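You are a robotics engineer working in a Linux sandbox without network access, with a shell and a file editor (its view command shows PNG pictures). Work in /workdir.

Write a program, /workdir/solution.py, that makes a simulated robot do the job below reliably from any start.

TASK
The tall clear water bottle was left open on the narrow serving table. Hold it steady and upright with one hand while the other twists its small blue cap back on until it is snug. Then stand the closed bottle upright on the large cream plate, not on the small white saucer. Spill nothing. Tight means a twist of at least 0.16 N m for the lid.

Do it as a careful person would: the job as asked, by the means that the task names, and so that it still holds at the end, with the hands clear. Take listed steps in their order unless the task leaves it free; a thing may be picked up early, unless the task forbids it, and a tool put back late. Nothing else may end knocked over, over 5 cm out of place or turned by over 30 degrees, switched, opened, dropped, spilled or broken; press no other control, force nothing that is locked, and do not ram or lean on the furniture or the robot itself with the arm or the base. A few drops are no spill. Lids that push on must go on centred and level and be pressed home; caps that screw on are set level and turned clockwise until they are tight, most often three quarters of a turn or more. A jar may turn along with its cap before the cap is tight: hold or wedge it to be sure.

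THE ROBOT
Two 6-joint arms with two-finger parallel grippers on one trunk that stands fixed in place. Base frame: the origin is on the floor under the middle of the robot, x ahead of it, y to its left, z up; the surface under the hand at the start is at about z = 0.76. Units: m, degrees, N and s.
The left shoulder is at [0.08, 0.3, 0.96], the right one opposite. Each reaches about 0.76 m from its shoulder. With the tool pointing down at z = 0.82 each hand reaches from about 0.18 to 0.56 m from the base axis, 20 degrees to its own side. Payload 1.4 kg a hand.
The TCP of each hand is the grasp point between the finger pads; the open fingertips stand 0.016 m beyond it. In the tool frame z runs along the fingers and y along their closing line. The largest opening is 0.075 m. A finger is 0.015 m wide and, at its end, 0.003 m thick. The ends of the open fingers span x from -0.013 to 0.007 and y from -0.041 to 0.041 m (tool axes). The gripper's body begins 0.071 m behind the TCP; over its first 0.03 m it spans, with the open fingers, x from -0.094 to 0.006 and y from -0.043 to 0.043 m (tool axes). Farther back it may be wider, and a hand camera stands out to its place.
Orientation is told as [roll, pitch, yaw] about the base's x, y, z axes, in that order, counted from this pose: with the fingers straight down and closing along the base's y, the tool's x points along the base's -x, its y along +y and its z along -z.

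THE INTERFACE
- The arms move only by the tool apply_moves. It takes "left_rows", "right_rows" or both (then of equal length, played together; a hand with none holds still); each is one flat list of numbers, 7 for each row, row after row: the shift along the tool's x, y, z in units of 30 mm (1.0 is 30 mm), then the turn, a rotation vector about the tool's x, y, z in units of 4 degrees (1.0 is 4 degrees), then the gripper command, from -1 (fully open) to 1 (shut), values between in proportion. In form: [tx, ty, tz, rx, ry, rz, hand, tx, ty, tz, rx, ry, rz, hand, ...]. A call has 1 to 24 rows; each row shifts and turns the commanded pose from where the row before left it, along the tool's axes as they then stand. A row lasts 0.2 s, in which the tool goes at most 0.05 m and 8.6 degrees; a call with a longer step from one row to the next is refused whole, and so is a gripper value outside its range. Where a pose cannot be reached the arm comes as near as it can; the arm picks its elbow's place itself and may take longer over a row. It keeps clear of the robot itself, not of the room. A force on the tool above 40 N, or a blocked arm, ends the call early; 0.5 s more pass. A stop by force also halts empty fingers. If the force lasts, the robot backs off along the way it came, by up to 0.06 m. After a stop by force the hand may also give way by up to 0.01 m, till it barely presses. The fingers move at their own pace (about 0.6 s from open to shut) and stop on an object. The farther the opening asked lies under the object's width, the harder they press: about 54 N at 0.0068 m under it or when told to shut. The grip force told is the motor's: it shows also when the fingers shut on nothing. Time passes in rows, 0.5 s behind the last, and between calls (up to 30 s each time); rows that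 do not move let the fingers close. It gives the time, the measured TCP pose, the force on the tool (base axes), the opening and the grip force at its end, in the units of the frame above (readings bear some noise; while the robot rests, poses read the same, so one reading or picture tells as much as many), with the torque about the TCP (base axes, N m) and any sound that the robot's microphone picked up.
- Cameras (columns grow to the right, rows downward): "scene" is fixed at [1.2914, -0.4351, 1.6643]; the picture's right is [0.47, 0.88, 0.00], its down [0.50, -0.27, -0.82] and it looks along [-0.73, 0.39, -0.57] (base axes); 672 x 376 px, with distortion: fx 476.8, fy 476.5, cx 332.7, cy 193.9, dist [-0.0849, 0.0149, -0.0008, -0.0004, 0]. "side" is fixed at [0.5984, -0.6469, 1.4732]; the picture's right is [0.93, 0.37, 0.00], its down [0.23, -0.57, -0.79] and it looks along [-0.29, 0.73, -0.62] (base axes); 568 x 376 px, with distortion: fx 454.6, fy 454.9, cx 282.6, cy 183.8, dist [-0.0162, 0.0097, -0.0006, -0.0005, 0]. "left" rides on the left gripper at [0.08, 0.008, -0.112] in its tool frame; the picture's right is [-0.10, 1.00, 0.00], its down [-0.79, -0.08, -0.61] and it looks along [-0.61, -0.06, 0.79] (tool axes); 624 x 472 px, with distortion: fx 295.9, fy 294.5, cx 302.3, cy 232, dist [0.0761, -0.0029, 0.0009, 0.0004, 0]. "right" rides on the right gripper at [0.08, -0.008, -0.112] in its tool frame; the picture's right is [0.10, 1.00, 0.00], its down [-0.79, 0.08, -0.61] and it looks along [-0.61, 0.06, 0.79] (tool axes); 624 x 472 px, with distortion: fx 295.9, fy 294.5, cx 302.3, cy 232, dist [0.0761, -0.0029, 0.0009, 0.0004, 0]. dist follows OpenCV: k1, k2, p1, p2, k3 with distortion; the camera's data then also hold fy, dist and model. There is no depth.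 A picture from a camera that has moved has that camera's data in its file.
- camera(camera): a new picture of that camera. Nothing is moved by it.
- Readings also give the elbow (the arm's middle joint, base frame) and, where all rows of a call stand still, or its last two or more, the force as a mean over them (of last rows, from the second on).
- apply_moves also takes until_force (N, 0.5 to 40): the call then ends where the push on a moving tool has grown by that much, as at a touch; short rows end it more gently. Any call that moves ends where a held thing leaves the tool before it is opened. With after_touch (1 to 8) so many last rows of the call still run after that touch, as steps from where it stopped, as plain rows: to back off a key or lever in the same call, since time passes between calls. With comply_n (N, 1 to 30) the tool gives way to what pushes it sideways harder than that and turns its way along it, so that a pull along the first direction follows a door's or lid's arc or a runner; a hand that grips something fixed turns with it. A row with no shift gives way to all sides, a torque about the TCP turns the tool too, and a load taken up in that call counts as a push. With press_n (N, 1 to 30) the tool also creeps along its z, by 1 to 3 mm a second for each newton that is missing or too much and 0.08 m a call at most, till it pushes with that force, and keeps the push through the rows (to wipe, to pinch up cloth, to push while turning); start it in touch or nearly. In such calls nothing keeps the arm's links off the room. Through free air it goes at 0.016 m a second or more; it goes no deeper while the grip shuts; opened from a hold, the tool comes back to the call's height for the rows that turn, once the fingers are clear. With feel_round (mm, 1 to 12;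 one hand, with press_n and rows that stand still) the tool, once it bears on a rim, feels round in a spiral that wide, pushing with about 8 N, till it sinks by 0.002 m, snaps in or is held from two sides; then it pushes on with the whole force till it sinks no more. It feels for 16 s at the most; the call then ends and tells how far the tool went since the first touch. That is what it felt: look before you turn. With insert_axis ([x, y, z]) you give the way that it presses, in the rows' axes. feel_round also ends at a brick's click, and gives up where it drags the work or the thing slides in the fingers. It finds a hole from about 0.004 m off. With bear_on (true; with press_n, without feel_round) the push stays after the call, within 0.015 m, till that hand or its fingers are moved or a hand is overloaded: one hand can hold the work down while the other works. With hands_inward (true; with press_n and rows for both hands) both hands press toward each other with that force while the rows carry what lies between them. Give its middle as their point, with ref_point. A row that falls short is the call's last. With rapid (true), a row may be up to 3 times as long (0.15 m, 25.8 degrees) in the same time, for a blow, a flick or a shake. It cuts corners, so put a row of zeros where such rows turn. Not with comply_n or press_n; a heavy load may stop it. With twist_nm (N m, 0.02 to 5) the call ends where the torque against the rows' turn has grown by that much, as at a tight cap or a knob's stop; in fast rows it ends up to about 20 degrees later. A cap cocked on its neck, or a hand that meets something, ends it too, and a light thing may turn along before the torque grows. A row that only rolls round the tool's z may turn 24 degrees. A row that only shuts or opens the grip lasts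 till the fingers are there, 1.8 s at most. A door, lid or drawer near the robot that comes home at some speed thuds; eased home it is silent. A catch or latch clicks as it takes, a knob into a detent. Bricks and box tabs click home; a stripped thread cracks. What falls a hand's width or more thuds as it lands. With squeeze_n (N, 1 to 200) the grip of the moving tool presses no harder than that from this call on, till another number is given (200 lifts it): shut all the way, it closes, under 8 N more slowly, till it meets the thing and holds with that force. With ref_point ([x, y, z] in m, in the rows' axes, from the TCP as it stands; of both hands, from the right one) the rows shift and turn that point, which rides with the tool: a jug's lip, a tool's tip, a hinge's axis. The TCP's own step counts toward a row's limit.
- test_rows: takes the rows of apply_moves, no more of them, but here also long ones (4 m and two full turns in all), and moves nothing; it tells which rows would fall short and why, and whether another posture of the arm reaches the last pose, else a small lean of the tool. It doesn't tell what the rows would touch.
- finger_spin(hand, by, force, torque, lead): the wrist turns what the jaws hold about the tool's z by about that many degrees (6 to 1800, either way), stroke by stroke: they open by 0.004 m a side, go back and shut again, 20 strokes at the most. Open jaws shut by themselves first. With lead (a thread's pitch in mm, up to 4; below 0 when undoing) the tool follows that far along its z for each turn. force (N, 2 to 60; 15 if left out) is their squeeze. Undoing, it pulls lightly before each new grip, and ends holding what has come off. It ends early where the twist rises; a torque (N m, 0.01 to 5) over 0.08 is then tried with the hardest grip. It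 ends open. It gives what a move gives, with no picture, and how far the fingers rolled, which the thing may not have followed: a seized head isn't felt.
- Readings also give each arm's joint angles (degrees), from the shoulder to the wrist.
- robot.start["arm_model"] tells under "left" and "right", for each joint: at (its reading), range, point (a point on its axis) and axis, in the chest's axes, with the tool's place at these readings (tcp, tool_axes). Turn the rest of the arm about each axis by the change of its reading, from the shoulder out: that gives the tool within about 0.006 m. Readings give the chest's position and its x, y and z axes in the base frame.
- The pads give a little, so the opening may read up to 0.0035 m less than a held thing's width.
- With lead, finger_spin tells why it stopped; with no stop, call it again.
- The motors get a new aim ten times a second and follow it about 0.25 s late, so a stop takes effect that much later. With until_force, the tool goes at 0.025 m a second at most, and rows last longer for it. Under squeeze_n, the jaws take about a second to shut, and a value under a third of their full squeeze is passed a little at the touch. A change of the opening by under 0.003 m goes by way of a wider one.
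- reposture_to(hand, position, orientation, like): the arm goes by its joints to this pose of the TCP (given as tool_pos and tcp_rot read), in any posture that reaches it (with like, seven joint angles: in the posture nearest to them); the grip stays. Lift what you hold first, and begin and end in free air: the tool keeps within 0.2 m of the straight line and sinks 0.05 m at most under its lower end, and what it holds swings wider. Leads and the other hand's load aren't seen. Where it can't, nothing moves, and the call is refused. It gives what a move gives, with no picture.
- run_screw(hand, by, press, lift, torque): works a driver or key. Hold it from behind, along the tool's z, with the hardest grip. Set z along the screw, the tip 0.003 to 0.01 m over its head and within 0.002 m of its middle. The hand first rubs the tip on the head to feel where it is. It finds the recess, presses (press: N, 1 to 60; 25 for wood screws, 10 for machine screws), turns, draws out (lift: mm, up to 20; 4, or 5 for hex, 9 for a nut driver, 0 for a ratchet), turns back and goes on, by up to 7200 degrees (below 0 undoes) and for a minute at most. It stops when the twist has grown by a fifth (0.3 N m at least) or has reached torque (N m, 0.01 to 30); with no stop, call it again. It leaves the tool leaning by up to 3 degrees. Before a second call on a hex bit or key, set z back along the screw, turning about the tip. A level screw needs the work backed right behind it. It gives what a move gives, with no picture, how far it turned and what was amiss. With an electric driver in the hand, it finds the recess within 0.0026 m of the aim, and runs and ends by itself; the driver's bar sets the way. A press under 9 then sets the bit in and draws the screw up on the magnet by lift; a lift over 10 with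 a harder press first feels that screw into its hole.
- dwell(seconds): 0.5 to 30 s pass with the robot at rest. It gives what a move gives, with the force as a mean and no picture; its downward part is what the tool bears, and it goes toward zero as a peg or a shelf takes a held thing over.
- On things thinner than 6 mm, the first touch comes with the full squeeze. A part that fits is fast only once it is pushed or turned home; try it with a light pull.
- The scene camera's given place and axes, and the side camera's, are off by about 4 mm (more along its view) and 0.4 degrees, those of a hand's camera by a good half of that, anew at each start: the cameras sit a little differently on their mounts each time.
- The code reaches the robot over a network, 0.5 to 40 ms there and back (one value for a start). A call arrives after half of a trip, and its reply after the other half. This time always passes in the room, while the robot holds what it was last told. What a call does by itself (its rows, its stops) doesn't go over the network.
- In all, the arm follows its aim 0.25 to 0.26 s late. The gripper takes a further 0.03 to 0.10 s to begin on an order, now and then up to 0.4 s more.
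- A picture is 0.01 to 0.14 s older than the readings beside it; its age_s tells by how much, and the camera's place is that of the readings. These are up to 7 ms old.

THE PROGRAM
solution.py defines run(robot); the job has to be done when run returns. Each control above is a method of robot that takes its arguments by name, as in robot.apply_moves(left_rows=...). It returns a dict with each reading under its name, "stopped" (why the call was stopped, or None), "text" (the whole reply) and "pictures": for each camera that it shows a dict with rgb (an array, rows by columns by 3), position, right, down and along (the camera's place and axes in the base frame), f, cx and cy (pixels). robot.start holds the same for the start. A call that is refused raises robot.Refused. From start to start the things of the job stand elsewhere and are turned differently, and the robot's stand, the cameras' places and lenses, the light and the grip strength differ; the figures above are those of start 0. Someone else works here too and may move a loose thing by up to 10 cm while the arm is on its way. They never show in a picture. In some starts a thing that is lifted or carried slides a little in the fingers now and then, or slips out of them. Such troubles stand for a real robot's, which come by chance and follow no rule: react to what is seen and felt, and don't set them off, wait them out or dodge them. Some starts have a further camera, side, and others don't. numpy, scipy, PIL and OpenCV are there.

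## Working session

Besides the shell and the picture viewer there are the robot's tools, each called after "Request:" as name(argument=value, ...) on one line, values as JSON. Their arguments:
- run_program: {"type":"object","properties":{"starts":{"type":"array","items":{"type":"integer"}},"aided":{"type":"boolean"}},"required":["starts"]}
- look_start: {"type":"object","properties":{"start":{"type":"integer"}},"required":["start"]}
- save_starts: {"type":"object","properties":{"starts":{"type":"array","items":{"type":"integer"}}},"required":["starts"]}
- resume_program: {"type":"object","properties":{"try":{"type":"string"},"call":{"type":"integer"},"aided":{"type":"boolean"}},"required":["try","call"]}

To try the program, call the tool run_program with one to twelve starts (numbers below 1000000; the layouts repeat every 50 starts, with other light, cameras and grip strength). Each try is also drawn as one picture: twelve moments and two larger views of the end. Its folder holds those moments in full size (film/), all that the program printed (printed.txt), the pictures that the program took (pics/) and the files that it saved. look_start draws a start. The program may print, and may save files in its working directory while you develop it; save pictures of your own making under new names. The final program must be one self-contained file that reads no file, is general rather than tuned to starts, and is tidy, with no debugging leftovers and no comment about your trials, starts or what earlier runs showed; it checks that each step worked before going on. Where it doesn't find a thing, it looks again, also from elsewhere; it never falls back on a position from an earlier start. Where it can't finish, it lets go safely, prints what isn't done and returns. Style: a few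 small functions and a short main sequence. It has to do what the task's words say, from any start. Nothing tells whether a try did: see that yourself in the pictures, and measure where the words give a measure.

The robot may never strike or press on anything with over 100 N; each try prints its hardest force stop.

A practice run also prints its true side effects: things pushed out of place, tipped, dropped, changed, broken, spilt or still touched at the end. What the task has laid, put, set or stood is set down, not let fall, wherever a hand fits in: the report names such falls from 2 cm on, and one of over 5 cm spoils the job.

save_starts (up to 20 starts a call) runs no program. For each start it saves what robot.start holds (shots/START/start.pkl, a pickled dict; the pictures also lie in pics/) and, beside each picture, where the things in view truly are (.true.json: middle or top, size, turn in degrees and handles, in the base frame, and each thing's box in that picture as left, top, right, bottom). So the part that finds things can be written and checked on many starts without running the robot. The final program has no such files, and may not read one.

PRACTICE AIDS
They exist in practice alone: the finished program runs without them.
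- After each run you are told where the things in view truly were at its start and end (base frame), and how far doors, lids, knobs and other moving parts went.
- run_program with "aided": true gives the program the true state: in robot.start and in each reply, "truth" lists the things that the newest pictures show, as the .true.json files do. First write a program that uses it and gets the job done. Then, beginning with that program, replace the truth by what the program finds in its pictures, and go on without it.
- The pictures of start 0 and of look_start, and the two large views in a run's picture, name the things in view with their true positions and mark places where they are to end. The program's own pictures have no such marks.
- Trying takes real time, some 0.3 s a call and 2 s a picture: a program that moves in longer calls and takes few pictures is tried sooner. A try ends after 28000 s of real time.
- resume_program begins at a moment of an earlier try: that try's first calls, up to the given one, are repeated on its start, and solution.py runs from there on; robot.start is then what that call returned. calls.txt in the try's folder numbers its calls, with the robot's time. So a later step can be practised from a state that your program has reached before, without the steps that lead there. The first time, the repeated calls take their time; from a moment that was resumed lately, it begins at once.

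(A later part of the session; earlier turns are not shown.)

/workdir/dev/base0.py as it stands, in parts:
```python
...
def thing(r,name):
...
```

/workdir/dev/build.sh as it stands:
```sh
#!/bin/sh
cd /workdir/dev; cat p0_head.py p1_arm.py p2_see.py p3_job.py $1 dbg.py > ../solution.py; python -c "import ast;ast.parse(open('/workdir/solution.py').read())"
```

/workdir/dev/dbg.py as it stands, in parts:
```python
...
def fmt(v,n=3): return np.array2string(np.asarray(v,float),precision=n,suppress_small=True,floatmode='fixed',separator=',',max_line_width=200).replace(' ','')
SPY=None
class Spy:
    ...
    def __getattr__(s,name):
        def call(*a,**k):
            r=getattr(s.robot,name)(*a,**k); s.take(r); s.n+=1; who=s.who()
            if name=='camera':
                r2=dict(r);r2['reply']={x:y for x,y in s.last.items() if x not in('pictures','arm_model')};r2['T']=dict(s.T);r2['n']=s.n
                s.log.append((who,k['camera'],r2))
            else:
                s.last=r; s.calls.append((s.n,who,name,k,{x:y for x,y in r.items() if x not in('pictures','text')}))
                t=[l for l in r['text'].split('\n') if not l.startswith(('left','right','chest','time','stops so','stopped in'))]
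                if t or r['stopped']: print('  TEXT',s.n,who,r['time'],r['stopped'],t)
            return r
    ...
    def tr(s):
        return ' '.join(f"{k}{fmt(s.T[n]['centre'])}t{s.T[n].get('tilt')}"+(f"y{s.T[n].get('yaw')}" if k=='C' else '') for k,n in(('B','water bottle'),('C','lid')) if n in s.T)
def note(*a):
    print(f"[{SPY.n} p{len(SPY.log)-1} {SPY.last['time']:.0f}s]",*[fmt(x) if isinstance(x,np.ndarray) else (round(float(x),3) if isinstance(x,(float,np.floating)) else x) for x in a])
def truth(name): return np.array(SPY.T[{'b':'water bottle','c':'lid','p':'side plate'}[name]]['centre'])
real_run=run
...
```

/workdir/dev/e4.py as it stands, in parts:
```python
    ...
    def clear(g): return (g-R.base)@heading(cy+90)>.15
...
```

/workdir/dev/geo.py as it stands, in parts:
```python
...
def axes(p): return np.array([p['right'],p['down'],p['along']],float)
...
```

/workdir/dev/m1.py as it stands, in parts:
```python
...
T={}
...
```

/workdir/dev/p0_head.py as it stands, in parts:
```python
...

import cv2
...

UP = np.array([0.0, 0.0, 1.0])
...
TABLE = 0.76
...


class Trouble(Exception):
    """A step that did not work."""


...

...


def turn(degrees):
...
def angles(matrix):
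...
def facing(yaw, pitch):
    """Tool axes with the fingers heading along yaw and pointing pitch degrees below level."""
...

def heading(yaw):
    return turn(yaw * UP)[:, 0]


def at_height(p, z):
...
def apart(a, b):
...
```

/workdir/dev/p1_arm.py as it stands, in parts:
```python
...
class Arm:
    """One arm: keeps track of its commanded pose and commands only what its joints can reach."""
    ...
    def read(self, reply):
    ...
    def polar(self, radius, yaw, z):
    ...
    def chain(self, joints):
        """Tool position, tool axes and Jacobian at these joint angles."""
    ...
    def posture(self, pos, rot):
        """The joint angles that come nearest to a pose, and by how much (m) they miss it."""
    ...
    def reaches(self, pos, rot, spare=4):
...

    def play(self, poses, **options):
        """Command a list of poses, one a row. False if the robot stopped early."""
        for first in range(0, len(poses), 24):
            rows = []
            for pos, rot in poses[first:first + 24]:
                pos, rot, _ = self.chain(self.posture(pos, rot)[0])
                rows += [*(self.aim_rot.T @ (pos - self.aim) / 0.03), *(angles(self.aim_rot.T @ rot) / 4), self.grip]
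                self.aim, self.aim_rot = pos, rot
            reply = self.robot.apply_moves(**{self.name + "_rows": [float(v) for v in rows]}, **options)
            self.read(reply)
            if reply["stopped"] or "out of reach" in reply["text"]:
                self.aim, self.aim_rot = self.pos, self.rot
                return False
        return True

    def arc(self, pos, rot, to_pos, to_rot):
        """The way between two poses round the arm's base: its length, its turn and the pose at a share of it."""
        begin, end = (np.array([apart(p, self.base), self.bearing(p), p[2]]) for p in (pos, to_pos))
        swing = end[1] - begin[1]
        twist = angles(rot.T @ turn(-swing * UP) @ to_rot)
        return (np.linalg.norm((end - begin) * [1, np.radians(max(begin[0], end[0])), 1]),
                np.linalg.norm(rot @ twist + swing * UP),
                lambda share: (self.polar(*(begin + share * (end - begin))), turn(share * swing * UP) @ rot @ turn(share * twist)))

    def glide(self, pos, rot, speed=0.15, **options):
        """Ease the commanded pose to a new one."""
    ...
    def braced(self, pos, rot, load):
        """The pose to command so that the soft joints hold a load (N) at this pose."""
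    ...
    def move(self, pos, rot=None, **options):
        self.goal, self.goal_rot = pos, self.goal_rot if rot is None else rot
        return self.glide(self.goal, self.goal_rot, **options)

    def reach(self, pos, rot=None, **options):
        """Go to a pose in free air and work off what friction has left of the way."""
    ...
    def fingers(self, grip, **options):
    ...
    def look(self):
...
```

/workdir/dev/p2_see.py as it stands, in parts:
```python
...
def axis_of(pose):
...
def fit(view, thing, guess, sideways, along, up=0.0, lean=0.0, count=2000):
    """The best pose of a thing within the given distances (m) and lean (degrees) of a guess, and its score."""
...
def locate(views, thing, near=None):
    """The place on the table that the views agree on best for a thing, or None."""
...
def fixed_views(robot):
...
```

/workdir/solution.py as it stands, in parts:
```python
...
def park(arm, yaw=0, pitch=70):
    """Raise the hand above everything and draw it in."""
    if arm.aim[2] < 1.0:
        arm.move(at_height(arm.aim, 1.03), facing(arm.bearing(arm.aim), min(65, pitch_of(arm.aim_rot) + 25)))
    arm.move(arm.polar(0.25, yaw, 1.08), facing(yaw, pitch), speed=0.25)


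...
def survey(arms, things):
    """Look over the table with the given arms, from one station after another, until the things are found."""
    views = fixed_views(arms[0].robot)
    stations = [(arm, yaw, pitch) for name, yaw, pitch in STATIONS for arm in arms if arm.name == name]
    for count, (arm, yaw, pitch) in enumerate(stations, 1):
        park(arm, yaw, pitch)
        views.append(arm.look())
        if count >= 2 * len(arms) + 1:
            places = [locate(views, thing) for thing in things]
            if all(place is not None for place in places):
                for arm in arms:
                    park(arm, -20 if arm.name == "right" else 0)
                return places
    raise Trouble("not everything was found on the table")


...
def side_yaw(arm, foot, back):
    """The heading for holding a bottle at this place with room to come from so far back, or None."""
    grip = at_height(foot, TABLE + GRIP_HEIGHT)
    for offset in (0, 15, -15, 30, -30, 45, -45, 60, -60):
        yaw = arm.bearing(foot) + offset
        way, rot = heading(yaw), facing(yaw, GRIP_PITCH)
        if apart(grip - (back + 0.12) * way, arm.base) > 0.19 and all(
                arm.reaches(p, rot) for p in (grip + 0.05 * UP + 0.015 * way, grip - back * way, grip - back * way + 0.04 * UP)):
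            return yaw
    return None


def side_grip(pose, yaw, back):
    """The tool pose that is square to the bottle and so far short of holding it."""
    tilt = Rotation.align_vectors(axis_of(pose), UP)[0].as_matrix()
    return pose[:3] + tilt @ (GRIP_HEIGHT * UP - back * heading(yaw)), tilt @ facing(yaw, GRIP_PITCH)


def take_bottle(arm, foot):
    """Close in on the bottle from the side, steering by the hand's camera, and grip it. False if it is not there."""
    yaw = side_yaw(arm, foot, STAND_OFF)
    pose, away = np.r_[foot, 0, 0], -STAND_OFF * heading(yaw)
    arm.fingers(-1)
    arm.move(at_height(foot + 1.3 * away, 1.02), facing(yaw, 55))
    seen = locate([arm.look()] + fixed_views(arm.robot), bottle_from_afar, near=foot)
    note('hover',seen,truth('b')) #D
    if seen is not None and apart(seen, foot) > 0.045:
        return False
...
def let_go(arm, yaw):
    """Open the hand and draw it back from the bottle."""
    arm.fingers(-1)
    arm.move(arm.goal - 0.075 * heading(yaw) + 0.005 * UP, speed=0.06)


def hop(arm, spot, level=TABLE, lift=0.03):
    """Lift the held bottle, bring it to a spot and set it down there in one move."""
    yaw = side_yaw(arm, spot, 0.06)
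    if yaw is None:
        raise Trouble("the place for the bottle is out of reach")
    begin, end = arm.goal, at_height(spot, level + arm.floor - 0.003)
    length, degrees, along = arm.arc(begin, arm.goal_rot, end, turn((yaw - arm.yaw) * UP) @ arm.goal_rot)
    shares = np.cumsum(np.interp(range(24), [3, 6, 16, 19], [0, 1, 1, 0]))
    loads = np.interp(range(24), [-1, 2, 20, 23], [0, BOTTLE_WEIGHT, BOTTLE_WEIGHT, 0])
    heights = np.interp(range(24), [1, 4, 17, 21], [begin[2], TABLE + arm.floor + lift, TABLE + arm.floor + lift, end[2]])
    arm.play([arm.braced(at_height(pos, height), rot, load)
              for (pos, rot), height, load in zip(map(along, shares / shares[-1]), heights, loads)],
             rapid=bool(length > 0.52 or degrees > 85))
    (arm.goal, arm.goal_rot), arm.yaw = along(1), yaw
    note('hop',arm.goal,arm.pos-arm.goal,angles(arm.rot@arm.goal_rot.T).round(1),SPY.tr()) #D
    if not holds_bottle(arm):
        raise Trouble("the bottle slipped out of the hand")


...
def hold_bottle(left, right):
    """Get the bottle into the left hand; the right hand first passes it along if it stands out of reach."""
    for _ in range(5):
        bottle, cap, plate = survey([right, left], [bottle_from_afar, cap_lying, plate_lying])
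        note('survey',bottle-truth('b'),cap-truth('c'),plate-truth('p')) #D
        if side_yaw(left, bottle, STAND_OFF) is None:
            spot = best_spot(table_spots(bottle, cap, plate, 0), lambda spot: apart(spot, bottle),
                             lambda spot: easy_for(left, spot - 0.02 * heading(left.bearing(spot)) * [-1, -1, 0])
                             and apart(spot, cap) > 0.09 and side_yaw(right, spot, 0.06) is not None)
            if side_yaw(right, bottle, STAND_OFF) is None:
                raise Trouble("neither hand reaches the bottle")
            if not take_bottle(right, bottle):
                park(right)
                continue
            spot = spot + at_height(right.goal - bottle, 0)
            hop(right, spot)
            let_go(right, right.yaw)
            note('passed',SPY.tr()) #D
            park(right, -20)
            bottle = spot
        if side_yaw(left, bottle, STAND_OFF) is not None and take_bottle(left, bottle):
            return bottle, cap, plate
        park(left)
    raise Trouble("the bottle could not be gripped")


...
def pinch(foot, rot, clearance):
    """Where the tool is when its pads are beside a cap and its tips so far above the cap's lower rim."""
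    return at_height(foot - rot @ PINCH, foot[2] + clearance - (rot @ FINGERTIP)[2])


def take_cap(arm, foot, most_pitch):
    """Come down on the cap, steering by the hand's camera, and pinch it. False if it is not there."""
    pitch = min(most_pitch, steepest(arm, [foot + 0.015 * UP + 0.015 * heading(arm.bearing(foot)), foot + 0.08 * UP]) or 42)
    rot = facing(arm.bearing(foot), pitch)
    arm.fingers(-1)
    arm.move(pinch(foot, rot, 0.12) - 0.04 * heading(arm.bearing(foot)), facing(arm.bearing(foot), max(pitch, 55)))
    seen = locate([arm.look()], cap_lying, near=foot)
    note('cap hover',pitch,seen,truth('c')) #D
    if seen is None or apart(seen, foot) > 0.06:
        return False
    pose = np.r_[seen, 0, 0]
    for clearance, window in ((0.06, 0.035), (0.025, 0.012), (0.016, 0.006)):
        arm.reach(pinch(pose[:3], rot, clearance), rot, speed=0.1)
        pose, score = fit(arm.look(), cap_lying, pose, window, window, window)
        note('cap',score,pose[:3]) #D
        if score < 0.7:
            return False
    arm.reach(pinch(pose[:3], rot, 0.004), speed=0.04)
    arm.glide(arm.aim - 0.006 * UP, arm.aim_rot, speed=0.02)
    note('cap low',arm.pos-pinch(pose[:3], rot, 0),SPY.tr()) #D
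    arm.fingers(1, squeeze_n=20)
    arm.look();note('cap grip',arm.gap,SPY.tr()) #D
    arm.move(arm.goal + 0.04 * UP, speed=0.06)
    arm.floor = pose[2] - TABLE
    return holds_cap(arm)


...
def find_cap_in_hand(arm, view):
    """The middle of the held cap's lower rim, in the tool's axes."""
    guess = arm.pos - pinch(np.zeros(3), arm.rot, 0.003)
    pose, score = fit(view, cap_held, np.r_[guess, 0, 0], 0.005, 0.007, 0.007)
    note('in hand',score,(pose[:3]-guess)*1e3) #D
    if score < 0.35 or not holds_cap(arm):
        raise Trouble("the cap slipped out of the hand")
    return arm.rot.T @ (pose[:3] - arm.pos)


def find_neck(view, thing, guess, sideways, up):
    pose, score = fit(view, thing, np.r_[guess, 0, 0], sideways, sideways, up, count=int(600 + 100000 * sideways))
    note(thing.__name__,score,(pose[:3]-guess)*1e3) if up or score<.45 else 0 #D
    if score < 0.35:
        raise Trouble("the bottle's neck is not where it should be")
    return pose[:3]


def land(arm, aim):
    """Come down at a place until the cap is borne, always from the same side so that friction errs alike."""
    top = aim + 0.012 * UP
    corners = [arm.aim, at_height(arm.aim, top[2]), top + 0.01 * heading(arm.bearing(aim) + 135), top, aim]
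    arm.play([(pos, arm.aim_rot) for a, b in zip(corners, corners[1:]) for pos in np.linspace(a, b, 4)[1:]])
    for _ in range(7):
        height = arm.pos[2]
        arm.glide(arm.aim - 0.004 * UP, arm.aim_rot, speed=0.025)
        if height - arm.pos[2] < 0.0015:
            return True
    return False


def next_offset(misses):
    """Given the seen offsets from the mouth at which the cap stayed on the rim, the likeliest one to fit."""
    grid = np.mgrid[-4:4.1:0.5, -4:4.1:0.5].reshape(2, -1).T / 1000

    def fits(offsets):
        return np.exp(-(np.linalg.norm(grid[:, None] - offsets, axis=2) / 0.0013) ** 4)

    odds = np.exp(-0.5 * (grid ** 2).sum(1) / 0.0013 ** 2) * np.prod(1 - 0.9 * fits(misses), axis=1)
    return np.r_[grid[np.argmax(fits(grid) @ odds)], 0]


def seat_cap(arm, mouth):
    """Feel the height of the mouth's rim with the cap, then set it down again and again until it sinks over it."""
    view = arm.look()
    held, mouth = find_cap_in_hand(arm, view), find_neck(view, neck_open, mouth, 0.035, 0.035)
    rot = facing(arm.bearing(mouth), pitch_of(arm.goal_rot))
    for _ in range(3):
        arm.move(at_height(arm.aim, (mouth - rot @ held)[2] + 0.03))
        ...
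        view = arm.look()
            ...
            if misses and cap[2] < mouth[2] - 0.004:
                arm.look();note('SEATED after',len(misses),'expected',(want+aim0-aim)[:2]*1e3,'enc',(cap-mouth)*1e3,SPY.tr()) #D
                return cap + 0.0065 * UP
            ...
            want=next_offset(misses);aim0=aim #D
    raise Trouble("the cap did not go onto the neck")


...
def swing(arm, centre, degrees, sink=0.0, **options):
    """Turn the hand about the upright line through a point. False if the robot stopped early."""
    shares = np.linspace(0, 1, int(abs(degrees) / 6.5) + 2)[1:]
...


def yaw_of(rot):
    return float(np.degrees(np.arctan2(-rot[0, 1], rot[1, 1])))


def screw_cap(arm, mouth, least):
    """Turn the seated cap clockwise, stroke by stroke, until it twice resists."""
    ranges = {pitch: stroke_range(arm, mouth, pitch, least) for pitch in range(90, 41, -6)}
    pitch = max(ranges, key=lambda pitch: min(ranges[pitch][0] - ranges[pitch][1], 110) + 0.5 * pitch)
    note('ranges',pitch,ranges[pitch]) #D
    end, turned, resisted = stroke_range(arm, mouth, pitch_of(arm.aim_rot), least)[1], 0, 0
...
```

```bash
cd /workdir/dev; cp p3_job.py p3_old.py; python - <<'EOF'
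s=open('p0_head.py').read()
s=s.replace('''def heading''','''def yaw_of(rot):
    return float(np.degrees(np.arctan2(-rot[0, 1], rot[1, 1])))


def pitch_of(rot):
    return float(np.degrees(np.arctan2(-rot[2, 2], -rot[2, 0])))


def heading''')
open('p0_head.py','w').write(s)
s=open('p1_arm.py').read()
a=s.index('    def play(');b=s.index('    def arc(')
s=s[:a]+'''    def play(self, poses, **options):
        """Command a list of poses, one a row. Returns why the robot stopped early, or None."""
        for first in range(0, len(poses), 24):
            rows, aim, aim_rot = [], self.aim, self.aim_rot
            for pos, rot in poses[first:first + 24]:
                pos, rot, _ = self.chain(self.posture(pos, rot)[0])
                rows += [*(aim_rot.T @ (pos - aim) / 0.03), *(angles(aim_rot.T @ rot) / 4), self.grip]
                aim, aim_rot = pos, rot
            reply = self.robot.apply_moves(**{self.name + "_rows": [float(v) for v in rows]}, **options)
            self.read(reply)
            if reply["stopped"] or "out of reach" in reply["text"]:
                self.aim, self.aim_rot = self.pos, self.rot
                return reply["stopped"]
            self.aim, self.aim_rot = aim, aim_rot
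        return None

'''+s[b:]
s=s.replace('''        return self.glide(self.goal, self.goal_rot, **options)
''','''        if stop := self.glide(self.goal, self.goal_rot, **options):
            raise Trouble(stop)
''')
open('p1_arm.py','w').write(s)
s=open('dbg.py').read()
s=s.replace("if t or r['stopped']: print('  TEXT',s.n,who,r['time'],r['stopped'],t)","""t+=[l[:40] for l in r['text'].split('\\n') if 'out of reach' in l]
                if r['stopped'] and 'torque grew' not in r['stopped']: t.append(r['stopped'][:70])
                if t: print('  TEXT',s.n,who,r['time'],t)""")
s=s.replace("def truth(name): return np.array(SPY.T[{'b':'water bottle','c':'lid','p':'side plate'}[name]]['centre'])","def truth(name): return np.array(SPY.T.get({'b':'water bottle','c':'lid','p':'side plate'}[name],{'centre':[0,0,0]})['centre'])\ndef mm(v): return fmt(np.asarray(v)*1e3,0).replace('.','')\ndef m1(v): return fmt(np.asarray(v)*1e3,1)")
s=s.replace("""print(f"[{SPY.n} p{len(SPY.log)-1} {SPY.last['time']:.0f}s]",""","""print(f"[{SPY.n} p{len(SPY.log)-1}]",""").replace("round(float(x),3)","round(float(x),2)")
s=s.replace("""{fmt(s.T[n]['centre'])}t""","""{mm(s.T[n]['centre'])}t""").replace("""f"y{s.T[n].get('yaw')}\"""","""f"y{s.T[n].get('yaw'):.0f}\"""")
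s=s.replace("def note(*a):\n    print(","LOGF=open('notes.txt','w',buffering=1)\ndef note(*a,show=False):\n  for f in [LOGF]+[sys.stdout]*show:\n    print(").replace("else x) for x in a])","else x) for x in a],file=f)")
s=s.replace("if t: print('  TEXT',s.n,who,r['time'],t)","if t: note('TEXT',who,t,show=True)")
open('dbg.py','w').write(s)
EOF
cat > p3_job.py <<'EOF'

# ---------------------------------------------------------------- finding

STATIONS = [("right", 45, 62), ("right", 10, 70), ("right", -25, 72), ("left", -45, 60), ("left", 0, 72),
            ("left", 45, 84), ("left", 90, 84), ("left", 20, 62), ("left", -25, 84),
            ("right", -45, 62), ("right", -10, 60), ("right", 25, 84)]


def park(arm, yaw=None, pitch=70):
    """Raise the hand above everything and draw it in."""
    if arm.aim[2] < 1.02:
        arm.move(arm.aim + 0.03 * UP, arm.aim_rot, speed=0.08)
        arm.move(at_height(arm.aim, 1.05), facing(yaw_of(arm.aim_rot), min(65, pitch_of(arm.aim_rot) + 25)))
    yaw = {"left": 0, "right": -20}[arm.name] if yaw is None else yaw
    arm.move(arm.polar(0.25, yaw, 1.08), facing(yaw, pitch), speed=0.24)


def survey(arms, things):
    """Look over the table with the given arms, from one station after another, until the things are found."""
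    views = fixed_views(arms[0].robot)
    stations = [(arm, yaw, pitch) for name, yaw, pitch in STATIONS for arm in arms if arm.name == name]
    for count, (arm, yaw, pitch) in enumerate(stations, 1):
        park(arm, yaw, pitch)
        views.append(arm.look())
        if count >= 2 * len(arms) + 1:
            places = [locate(views, thing) for thing in things]
            if all(place is not None for place in places):
                for arm in arms:
                    park(arm)
                return places
    raise Trouble("not everything was found on the table")


def table_spots(bottle, cap, plate):
    """Free places that must be on the table, since they lie between things that stand on it."""
    shares = np.linspace(0, 1, 16)
    ends = [plate + 0.06 * heading(yaw) for yaw in range(0, 360, 45)]
    spots = [(1 - a) * (bottle + b * (cap - bottle)) + a * end for a in shares for b in shares[:12:2] for end in ends]
    return [spot for spot in np.unique(np.round(spots, 2), axis=0) if apart(spot, plate) > 0.16]


def best_spot(spots, cost, allowed=lambda spot: True):
    spot = next((spot for spot in sorted(spots, key=cost) if allowed(spot)), None)
    if spot is None:
        raise Trouble("no free place is within reach")
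    return spot


# ---------------------------------------------------------------- the bottle

GRIP_HEIGHT, GRIP_PITCH, STAND_OFF = 0.093, 17, 0.11
BOTTLE_HEIGHT, BOTTLE_WEIGHT, PLATE_FLOOR = 0.213, 4.4, TABLE + 0.007


def side_yaw(arm, foot, back):
    """The heading for holding a bottle at this place with room to come from so far back, or None."""
    grip = at_height(foot, TABLE + GRIP_HEIGHT)
    for offset in (0, 15, -15, 30, -30, 45, -45, 60, -60):
        yaw = arm.bearing(foot) + offset
        way, rot = heading(yaw), facing(yaw, GRIP_PITCH)
        if apart(grip - (back + 0.12) * way, arm.base) > 0.19 and all(
                arm.reaches(p, rot) for p in (grip + 0.05 * UP + 0.015 * way, grip - back * way, grip - back * way + 0.04 * UP)):
            return yaw
    return None


def side_grip(pose, yaw, back):
    """The tool pose that is square to the bottle and so far short of holding it."""
    tilt = Rotation.align_vectors(axis_of(pose), UP)[0].as_matrix()
    return pose[:3] + tilt @ (GRIP_HEIGHT * UP - back * heading(yaw)), tilt @ facing(yaw, GRIP_PITCH)


def holds_bottle(arm):
    return arm.grip > 0 and 0.054 < arm.gap < 0.068


def take_bottle(arm, foot):
    """Close in on the bottle from the side, steering by the hand's camera, and grip it."""
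    yaw = side_yaw(arm, foot, STAND_OFF)
    if yaw is None:
        raise Trouble("the bottle is out of reach")
    away = -STAND_OFF * heading(yaw)
    arm.fingers(-1)
    arm.move(at_height(foot + 1.3 * away, 1.02), facing(yaw, 55))
    seen = locate([arm.look()] + fixed_views(arm.robot), bottle_from_afar, near=foot)
    note('hover',arm.name,seen if seen is None else mm(seen-foot),SPY.tr()) #D
    if seen is not None and apart(seen, foot) > 0.045:
        raise Trouble("the bottle has been moved")
    arm.reach(at_height(foot + 1.15 * away, TABLE + GRIP_HEIGHT + 0.035), facing(yaw, GRIP_PITCH + 5))
    pose, score = fit(arm.look(), bottle_close, np.r_[foot, 0, 0], 0.05, 0.05, 0.045, 7, count=5000)
    note('first',score,mm(pose[:3]-foot),np.degrees(pose[3:]).round(1),SPY.tr()) #D
    for back in (0.085, 0.055, 0.055, 0.055):
        if score < 0.5:
            break
        arm.reach(*side_grip(pose, yaw, back), speed=0.08)
        before, (pose, score) = pose, fit(arm.look(), bottle_close, pose, 0.015, 0.02, 0.015, 4)
        note('close',score,mm(pose[:3]-foot),np.degrees(pose[3:]).round(1),SPY.tr()) #D
        if back < 0.06 and score >= 0.5 and abs((pose - before)[:3] @ heading(yaw + 90)) < 0.002:
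            arm.reach(*side_grip(pose, yaw, 0.03), speed=0.05)
            arm.reach(*side_grip(pose, yaw, 0), speed=0.05)
            note('before',SPY.tr()) #D
            arm.fingers(1, squeeze_n=40)
            arm.yaw, arm.grip_height = yaw, arm.pos[2] - TABLE
            note('grip',arm.gap*1e3,mm(arm.pos),SPY.tr()) #D
            if holds_bottle(arm):
                return
            break
    let_go(arm)
    raise Trouble("the bottle was not gripped")


def let_go(arm):
    """Open the hand and draw it back from the bottle."""
    arm.fingers(-1)
    arm.move(arm.aim - 0.075 * heading(yaw_of(arm.aim_rot)) + 0.005 * UP, arm.aim_rot, speed=0.06)


def hop(arm, spot, level=TABLE, lift=0.03):
    """Lift the held bottle, bring it to a spot and set it down there, in one move."""
    yaw = side_yaw(arm, spot, 0.075)
    if yaw is None:
        raise Trouble("the place for the bottle is out of reach")
    begin, end, high = arm.goal, at_height(spot, level + arm.grip_height - 0.003), TABLE + arm.grip_height + lift
    length, degrees, along = arm.arc(begin, arm.goal_rot, end, turn((yaw - arm.yaw) * UP) @ arm.goal_rot)
    shares = np.cumsum(np.interp(range(24), [3, 6, 16, 19], [0, 1, 1, 0]))
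    loads = np.interp(range(24), [-1, 2, 20, 23], [0, BOTTLE_WEIGHT, BOTTLE_WEIGHT, 0])
    heights = np.interp(range(24), [1, 4, 17, 21], [begin[2], high, high, end[2]])
    stop = arm.play([arm.braced(at_height(pos, height), rot, load)
                     for (pos, rot), height, load in zip(map(along, shares / shares[-1]), heights, loads)],
                    rapid=bool(length > 0.52 or degrees > 85))
    (arm.goal, arm.goal_rot), arm.yaw, arm.grip_height = along(1), yaw, arm.pos[2] - level
    note('hop',mm(arm.goal),mm(arm.pos-arm.goal),angles(arm.rot@arm.goal_rot.T).round(1),SPY.tr()) #D
    if stop or not holds_bottle(arm):
        let_go(arm)
        raise Trouble("the bottle slipped in the hand")


# ---------------------------------------------------------------- the cap

PINCH, FINGERTIP = np.array([-0.002, 0, 0.010]), np.array([0.007, 0, 0.016])
SEAT_DEPTH, TIGHT = 0.0065, 0.33


def steepest(arm, points):
    """The steepest pitch at which the hand reaches all these points."""
    return next((pitch for pitch in range(90, 42, -4)
                 if all(arm.reaches(point, facing(arm.bearing(point), pitch), 2) for point in points)), 42)


def pinch(foot, rot, clearance):
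    """Where the tool is when its pads are beside a cap and its tips so far above the cap's lower rim."""
    return at_height(foot - rot @ PINCH, foot[2] + clearance - (rot @ FINGERTIP)[2])


def holds_cap(arm):
    return arm.grip > 0 and 0.026 < arm.gap < 0.036


def take_cap(arm, foot, most_pitch):
    """Come down on the cap, steering by the hand's camera, pinch it and lift it."""
    yaw = arm.bearing(foot)
    arm.pitch = min(most_pitch, steepest(arm, [foot + 0.015 * (UP + heading(yaw)), foot + 0.08 * UP]))
    rot = facing(yaw, arm.pitch)
    arm.fingers(-1)
    arm.move(pinch(foot, rot, 0.12) - 0.04 * heading(yaw), facing(yaw, max(arm.pitch, 55)))
    seen = locate([arm.look()], cap_lying, near=foot)
    note('cap hover',arm.pitch,seen if seen is None else mm(seen-foot),SPY.tr()) #D
    if seen is None or apart(seen, foot) > 0.045:
        raise Trouble("the cap has been moved")
    pose = np.r_[seen, 0, 0]
    for clearance, window in ((0.06, 0.035), (0.025, 0.012), (0.016, 0.006)):
        arm.reach(pinch(pose[:3], rot, clearance), rot, speed=0.1)
        pose, score = fit(arm.look(), cap_lying, pose * [1, 1, 1, 0, 0], window, window, window, 6)
        note('cap',score,mm(pose[:3]-foot),np.degrees(pose[3:]).round(1),SPY.tr()) #D
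        if score < 0.62:
            raise Trouble("the cap has been moved")
    arm.reach(pinch(pose[:3], rot, 0.004), speed=0.04)
    arm.glide(arm.aim - 0.006 * UP, arm.aim_rot, speed=0.02)
    note('cap low',mm(arm.pos-pinch(pose[:3], rot, 0)),SPY.tr()) #D
    arm.fingers(1, squeeze_n=20)
    note('cap grip',arm.gap*1e3,SPY.tr()) #D
    arm.move(arm.goal + 0.04 * UP, speed=0.06)
    if not holds_cap(arm):
        raise Trouble("the cap was not gripped")


def find_cap_in_hand(arm, view):
    """The middle of the held cap's lower rim, in the tool's axes."""
    guess = arm.pos - pinch(np.zeros(3), arm.rot, 0.003)
    pose, score = fit(view, cap_held, np.r_[guess, 0, 0], 0.005, 0.007, 0.007)
    note('in hand',score,m1(pose[:3]-guess),SPY.tr()) #D
    if score < 0.3 or not holds_cap(arm):
        raise Trouble("the cap slipped in the hand")
    return arm.rot.T @ (pose[:3] - arm.pos)


def find_mouth(view, thing, guess, sideways, up):
    pose, score = fit(view, thing, np.r_[guess, 0, 0], sideways, sideways, up, count=int(600 + 100000 * sideways))
    note(thing.__name__,score,m1(pose[:3]-guess)) #D
    if score < 0.3:
        raise Trouble("the bottle's neck is not where it should be")
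    return pose[:3]


def land(arm, aim):
    """Come down at a place until the cap is borne, always from the same side so that friction errs alike."""
    top = aim + 0.012 * UP
    corners = [arm.aim, at_height(arm.aim, top[2]), top + 0.01 * heading(arm.bearing(aim) + 135), top, aim]
    arm.play([(pos, arm.aim_rot) for a, b in zip(corners, corners[1:]) for pos in np.linspace(a, b, 4)[1:]])
    for _ in range(7):
        height = arm.pos[2]
        arm.glide(arm.aim - 0.004 * UP, arm.aim_rot, speed=0.025)
        if height - arm.pos[2] < 0.0015:
            return
    raise Trouble("the cap was lowered and met nothing")


def next_offset(misses):
    """Given the seen offsets from the mouth at which the cap stayed on the rim, the likeliest one to fit."""
    grid = np.mgrid[-4:4.1:0.5, -4:4.1:0.5].reshape(2, -1).T / 1000

    def fits(offsets):
        return np.exp(-(np.linalg.norm(grid[:, None] - offsets, axis=2) / 0.0011) ** 4)

    odds = np.exp(-0.5 * (grid ** 2).sum(1) / 0.0013 ** 2) * np.prod(1 - 0.9 * fits(misses), axis=1)
    return np.r_[grid[np.argmax(fits(grid) @ odds)], 0]


def seat_cap(arm, mouth):
    """Set the cap down on the mouth again and again, mending its place, until it sinks in. Returns the mouth."""
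    for window in (0.035, 0.015):
        view = arm.look()
        held, mouth = find_cap_in_hand(arm, view), find_mouth(view, neck_open, mouth, window, window)
        rot = facing(arm.bearing(mouth), arm.pitch)
        aim = mouth - rot @ held
        if window > 0.02:
            arm.move(at_height(arm.aim, aim[2] + 0.035), arm.aim_rot)
            arm.reach(aim + 0.03 * UP, rot, speed=0.08)
    aim, rim, misses = aim + 0.002 * heading(arm.bearing(mouth) + 90) + 0.004 * UP, 0, []
    arm.glide(at_height(aim, arm.aim[2]), rot)
    while len(misses) < 16 and holds_cap(arm):
        land(arm, aim)
        cap = arm.pos + arm.rot @ held
        if cap[2] < rim - 0.004:
            arm.look();note('SEATED after',len(misses),'want',m1(want[:2]),'enc',m1(cap-mouth),SPY.tr(),show=True) #D
            return cap + SEAT_DEPTH * UP
        was=mouth #D
        rim, mouth = max(rim, cap[2]), find_mouth(arm.look(), neck_open, at_height(mouth, cap[2]), 0.006 if misses else 0.012, 0)
        misses.append((cap - mouth)[:2])
        note('rest',m1(misses[-1]),'dz',m1((mouth-was)[2]),SPY.tr()) #D
        aim = at_height(aim + next_offset(misses) + mouth - cap, arm.aim[2] + 0.008 + rim - cap[2])
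        want=next_offset(misses) #D
    raise Trouble("the cap did not go onto the neck")


def stroke_ends(arm, mouth, pitch, least):
    """The headings from and to which the hand can turn the cap; a flat hand stays above the least heading."""
    ends = []
    for step in (5, -5):
        yaw = middle = arm.bearing(mouth)
        while abs(yaw - middle) < 70 and (step > 0 or yaw > least or pitch > 62) and arm.reaches(
                pinch(mouth, rot := facing(yaw + step, pitch), -0.008), rot, 3):
            yaw += step
        ends.append(yaw)
    return ends


def swing(arm, centre, degrees, sink=0.0, **options):
    """Turn the hand about the upright line through a point."""
    shares = np.linspace(0, 1, int(abs(degrees) / 6.5) + 2)[1:]
    return arm.play([(centre + turn(s * degrees * UP) @ (arm.aim - centre) - s * sink * UP, turn(s * degrees * UP) @ arm.aim_rot)
                     for s in shares], **options)


def stroke(arm, mouth, end):
    """Turn the held cap clockwise up to a heading and let go of it. Returns the angle and whether it is tight."""
    begin = yaw_of(arm.rot)
    resisted = swing(arm, mouth, min(end - yaw_of(arm.aim_rot), 0), 0.002, twist_nm=0.22)
    ms=[arm.moment[2]] #D
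    for _ in range(7 if resisted else 0):
        if arm.moment[2] < TIGHT:
            swing(arm, mouth, -2.5)
            ms.append(arm.moment[2]) #D
    result = begin - yaw_of(arm.rot), bool(resisted and arm.moment[2] >= TIGHT)
    note('stroke',bool(resisted),result[0],ms,arm.gap*1e3,SPY.tr(),show=result[1]) #D
    arm.glide(arm.pos, arm.rot)
    arm.fingers(-0.4)
    return result


def regrip(arm, mouth, yaw, pitch):
    """Turn the open hand back to a heading, centre it on the cap and pinch. Returns the mouth."""
    arm.glide(pinch(mouth, rot := facing(yaw_of(arm.rot), pitch), -0.003), rot, speed=0.06)
    swing(arm, mouth, yaw - yaw_of(rot))
    rot = facing(yaw, pitch)
    for _ in range(3):
        mouth = find_mouth(arm.look(), neck_capped, mouth, 0.008, 0.006)
        if np.linalg.norm(pinch(mouth, rot, -0.005) - arm.pos) < 0.002:
            break
        arm.reach(pinch(mouth, rot, -0.005), rot, speed=0.04)
    arm.fingers(1, squeeze_n=20)
    if not holds_cap(arm):
        raise Trouble("the cap was not gripped again")
    return arm.pos - pinch(np.zeros(3), arm.rot, -0.005)


# ---------------------------------------------------------------- the job

class Job:
    """The steps of the job, and what is known of its state."""

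    def __init__(self, robot):
        self.robot, self.left, self.right = robot, Arm(robot, "left"), Arm(robot, "right")
        self.cap = self.plate = self.spots = self.mouth = None
        self.turned, self.tight, self.done = 0.0, False, False

    def next_step(self):
        if not holds_bottle(self.left):
            return self.hold_bottle
        if self.tight:
            return self.stand_on_plate
        if self.mouth is not None:
            return self.tighten_cap
        return self.put_cap_on if holds_cap(self.right) else self.fetch_cap

    def handy_spots(self, most=0.66):
        return [spot for spot in self.spots if 0.37 < apart(spot, self.left.base) < most]

    def work_spot(self):
        """The place for the bottle at which the right hand turns best."""
        return best_spot(self.handy_spots(), lambda spot: max(apart(spot, self.right.base), 0.34) + 0.1 * apart(spot, self.left.base))

    def hold_bottle(self):
        """Get the bottle into the left hand; the right hand first passes it along if it stands out of reach."""
        left, right = self.left, self.right
        for arm in (right, left):
            park(arm)
        if self.tight or holds_cap(right):
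            bottle, self.plate = survey([right, left], [bottle_from_afar, plate_lying])
        else:
            bottle, self.cap, self.plate = survey([right, left], [bottle_from_afar, cap_lying, plate_lying])
            self.spots = table_spots(bottle, self.cap, self.plate)
            note('survey',mm((bottle-truth('b'))[:2]),mm((self.cap-truth('c'))[:2]),mm((self.plate-truth('p'))[:2])) #D
        if side_yaw(left, bottle, STAND_OFF) is None and not holds_cap(right):
            spot = best_spot(self.handy_spots(0.63), lambda spot: apart(spot, bottle),
                             lambda spot: apart(spot, self.cap) > 0.09 and side_yaw(right, spot, 0.075) is not None)
            take_bottle(right, bottle)
            hop(right, spot + at_height(right.goal - bottle, 0))
            let_go(right)
            park(right)
            bottle = spot
        take_bottle(left, bottle)

    def fetch_cap(self):
        """Bring the bottle out of the right hand's way and pick up the cap."""
        left, right, work = self.left, self.right, self.work_spot()
        cap, self.cap = survey([right], [cap_lying])[0] if self.cap is None else self.cap, None

        def room(spot):
            return min((spot - right.base) @ heading(right.bearing(cap) + 90), 0.14)

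        if room(left.goal) < 0.14 or room(work) == 0.14:
            self.shift_bottle(best_spot(self.handy_spots(), lambda spot: 0.1 * apart(spot, work) - room(spot)))
        take_cap(right, cap, steepest(right, [work + 0.26 * UP + 0.02 * heading(right.bearing(work))]))

    def shift_bottle(self, spot):
        if apart(self.left.goal, spot) > 0.015:
            hop(self.left, spot)

    def put_cap_on(self):
        left, right, work = self.left, self.right, self.work_spot()
        yaw = min(right.bearing(right.aim), right.bearing(work) - 30)
        for bearing in (right.bearing(right.aim), yaw):
            right.move(right.polar(0.31, bearing, 1.03), facing(bearing, right.pitch))
        self.shift_bottle(work)
        yaw = right.bearing(work) - 25
        right.move(right.polar(apart(work, right.base) - 0.08, yaw, 1.03), facing(yaw, right.pitch))
        self.mouth, self.turned = seat_cap(right, at_height(left.pos, TABLE + BOTTLE_HEIGHT)), 0.0

    def tighten_cap(self):
        """Turn the seated cap stroke by stroke until the wrist feels that it is tight."""
        right, least = self.right, self.left.yaw + 60
        ends = {pitch: stroke_ends(right, self.mouth, pitch, least) for pitch in range(90, 41, -6)}
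        pitch = max(ends, key=lambda pitch: min(ends[pitch][0] - ends[pitch][1], 110) + 0.5 * pitch)
        note('ranges',pitch,np.round(ends[pitch]),least) #D
        if holds_cap(right):
            self.turned += stroke(right, self.mouth, stroke_ends(right, self.mouth, right.pitch, least)[1])[0]
        else:
            rot = facing(right.bearing(self.mouth), pitch)
            right.reach(pinch(self.mouth, rot, 0.04), rot)
            self.mouth = find_mouth(right.look(), neck_capped, self.mouth, 0.02, 0.015)
        while self.turned < 720:
            self.mouth = regrip(right, self.mouth, ends[pitch][0], pitch)
            angle, resisted = stroke(right, self.mouth, ends[pitch][1])
            self.turned += max(angle, 10)
            if resisted and self.turned > 170:
                note('turned',self.turned,show=True) #D
                self.tight = True
                return park(right)
        raise Trouble("the cap does not get tight")

    def stand_on_plate(self):
        """Set the bottle down in the middle of the plate, and let go once it is seen to be there."""
        left = self.left
        views = fixed_views(self.robot)
        plate = locate(views, plate_lying, near=self.plate)
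        note('plate',plate if plate is None else mm((plate-truth('p'))[:2]),mm((truth('b')-truth('p'))[:2]),SPY.tr(),show=True) #D
        self.plate = survey([self.right], [plate_lying])[0] if plate is None else plate
        if apart(left.goal, self.plate) > 0.015:
            return hop(left, self.plate, PLATE_FLOOR, 0.045)
        foot = at_height(left.pos, left.pos[2] - GRIP_HEIGHT)
        let_go(left)
        pose, score = fit(left.look(), bottle_close, np.r_[foot, 0, 0], 0.02, 0.02, 0.02, 7)
        note('end',score,np.degrees(pose[3:]).round(1),SPY.tr(),show=True) #D
        if score < 0.5:
            raise Trouble("the bottle is not seen standing on the plate")
        self.done = True

    def back_off(self):
        """After a step has failed, bring the right hand clear."""
        if self.mouth is not None and not self.tight:
            self.right.fingers(-0.4)
        park(self.right)

    def leave(self):
        """Put down the cap if it is still held, and bring both hands clear."""
        left, right = self.left, self.right
        if holds_cap(right):
            spot = best_spot(self.spots, lambda spot: apart(spot, right.base) - 3 * min(apart(spot, left.pos), 0.15))
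            rot = facing(right.bearing(spot), right.pitch)
            right.move(pinch(spot, rot, 0.04), rot)
            right.move(pinch(spot, rot, -0.01), speed=0.03)
            right.fingers(-1)
        if holds_bottle(left):
            let_go(left)
        for arm in (right, left):
            park(arm)


def run(robot):
    job, troubles = Job(robot), 0
    for _ in range(30):
        try:
            job.next_step()()
        except (Trouble, robot.Refused) as trouble:
            print("Trouble:", trouble)
            note('TROUBLE',trouble,SPY.tr(),show=True) #D
            troubles += 1
            job.back_off()
        if job.done or troubles == 8:
            break
    job.leave()
    fixed_views(robot);note('time',SPY.last['time'],show=True) #D
    print("Done." if job.done else "Not done: the bottle is not on the plate" + ("." if job.tight else " and its cap is not tight."))
EOF
./build.sh; python - <<'EOF'
import sys;sys.path.insert(0,'/workdir/dev')
from lib import *
for y,p in((10,17),(-100,90),(140,95),(30,66)): r=facing(y,p);print(yaw_of(r),pitch_of(r))
EOF
```

```text
9.999999999999998 17.0
-100.0 90.0
140.0 95.0
29.999999999999993 66.0
```

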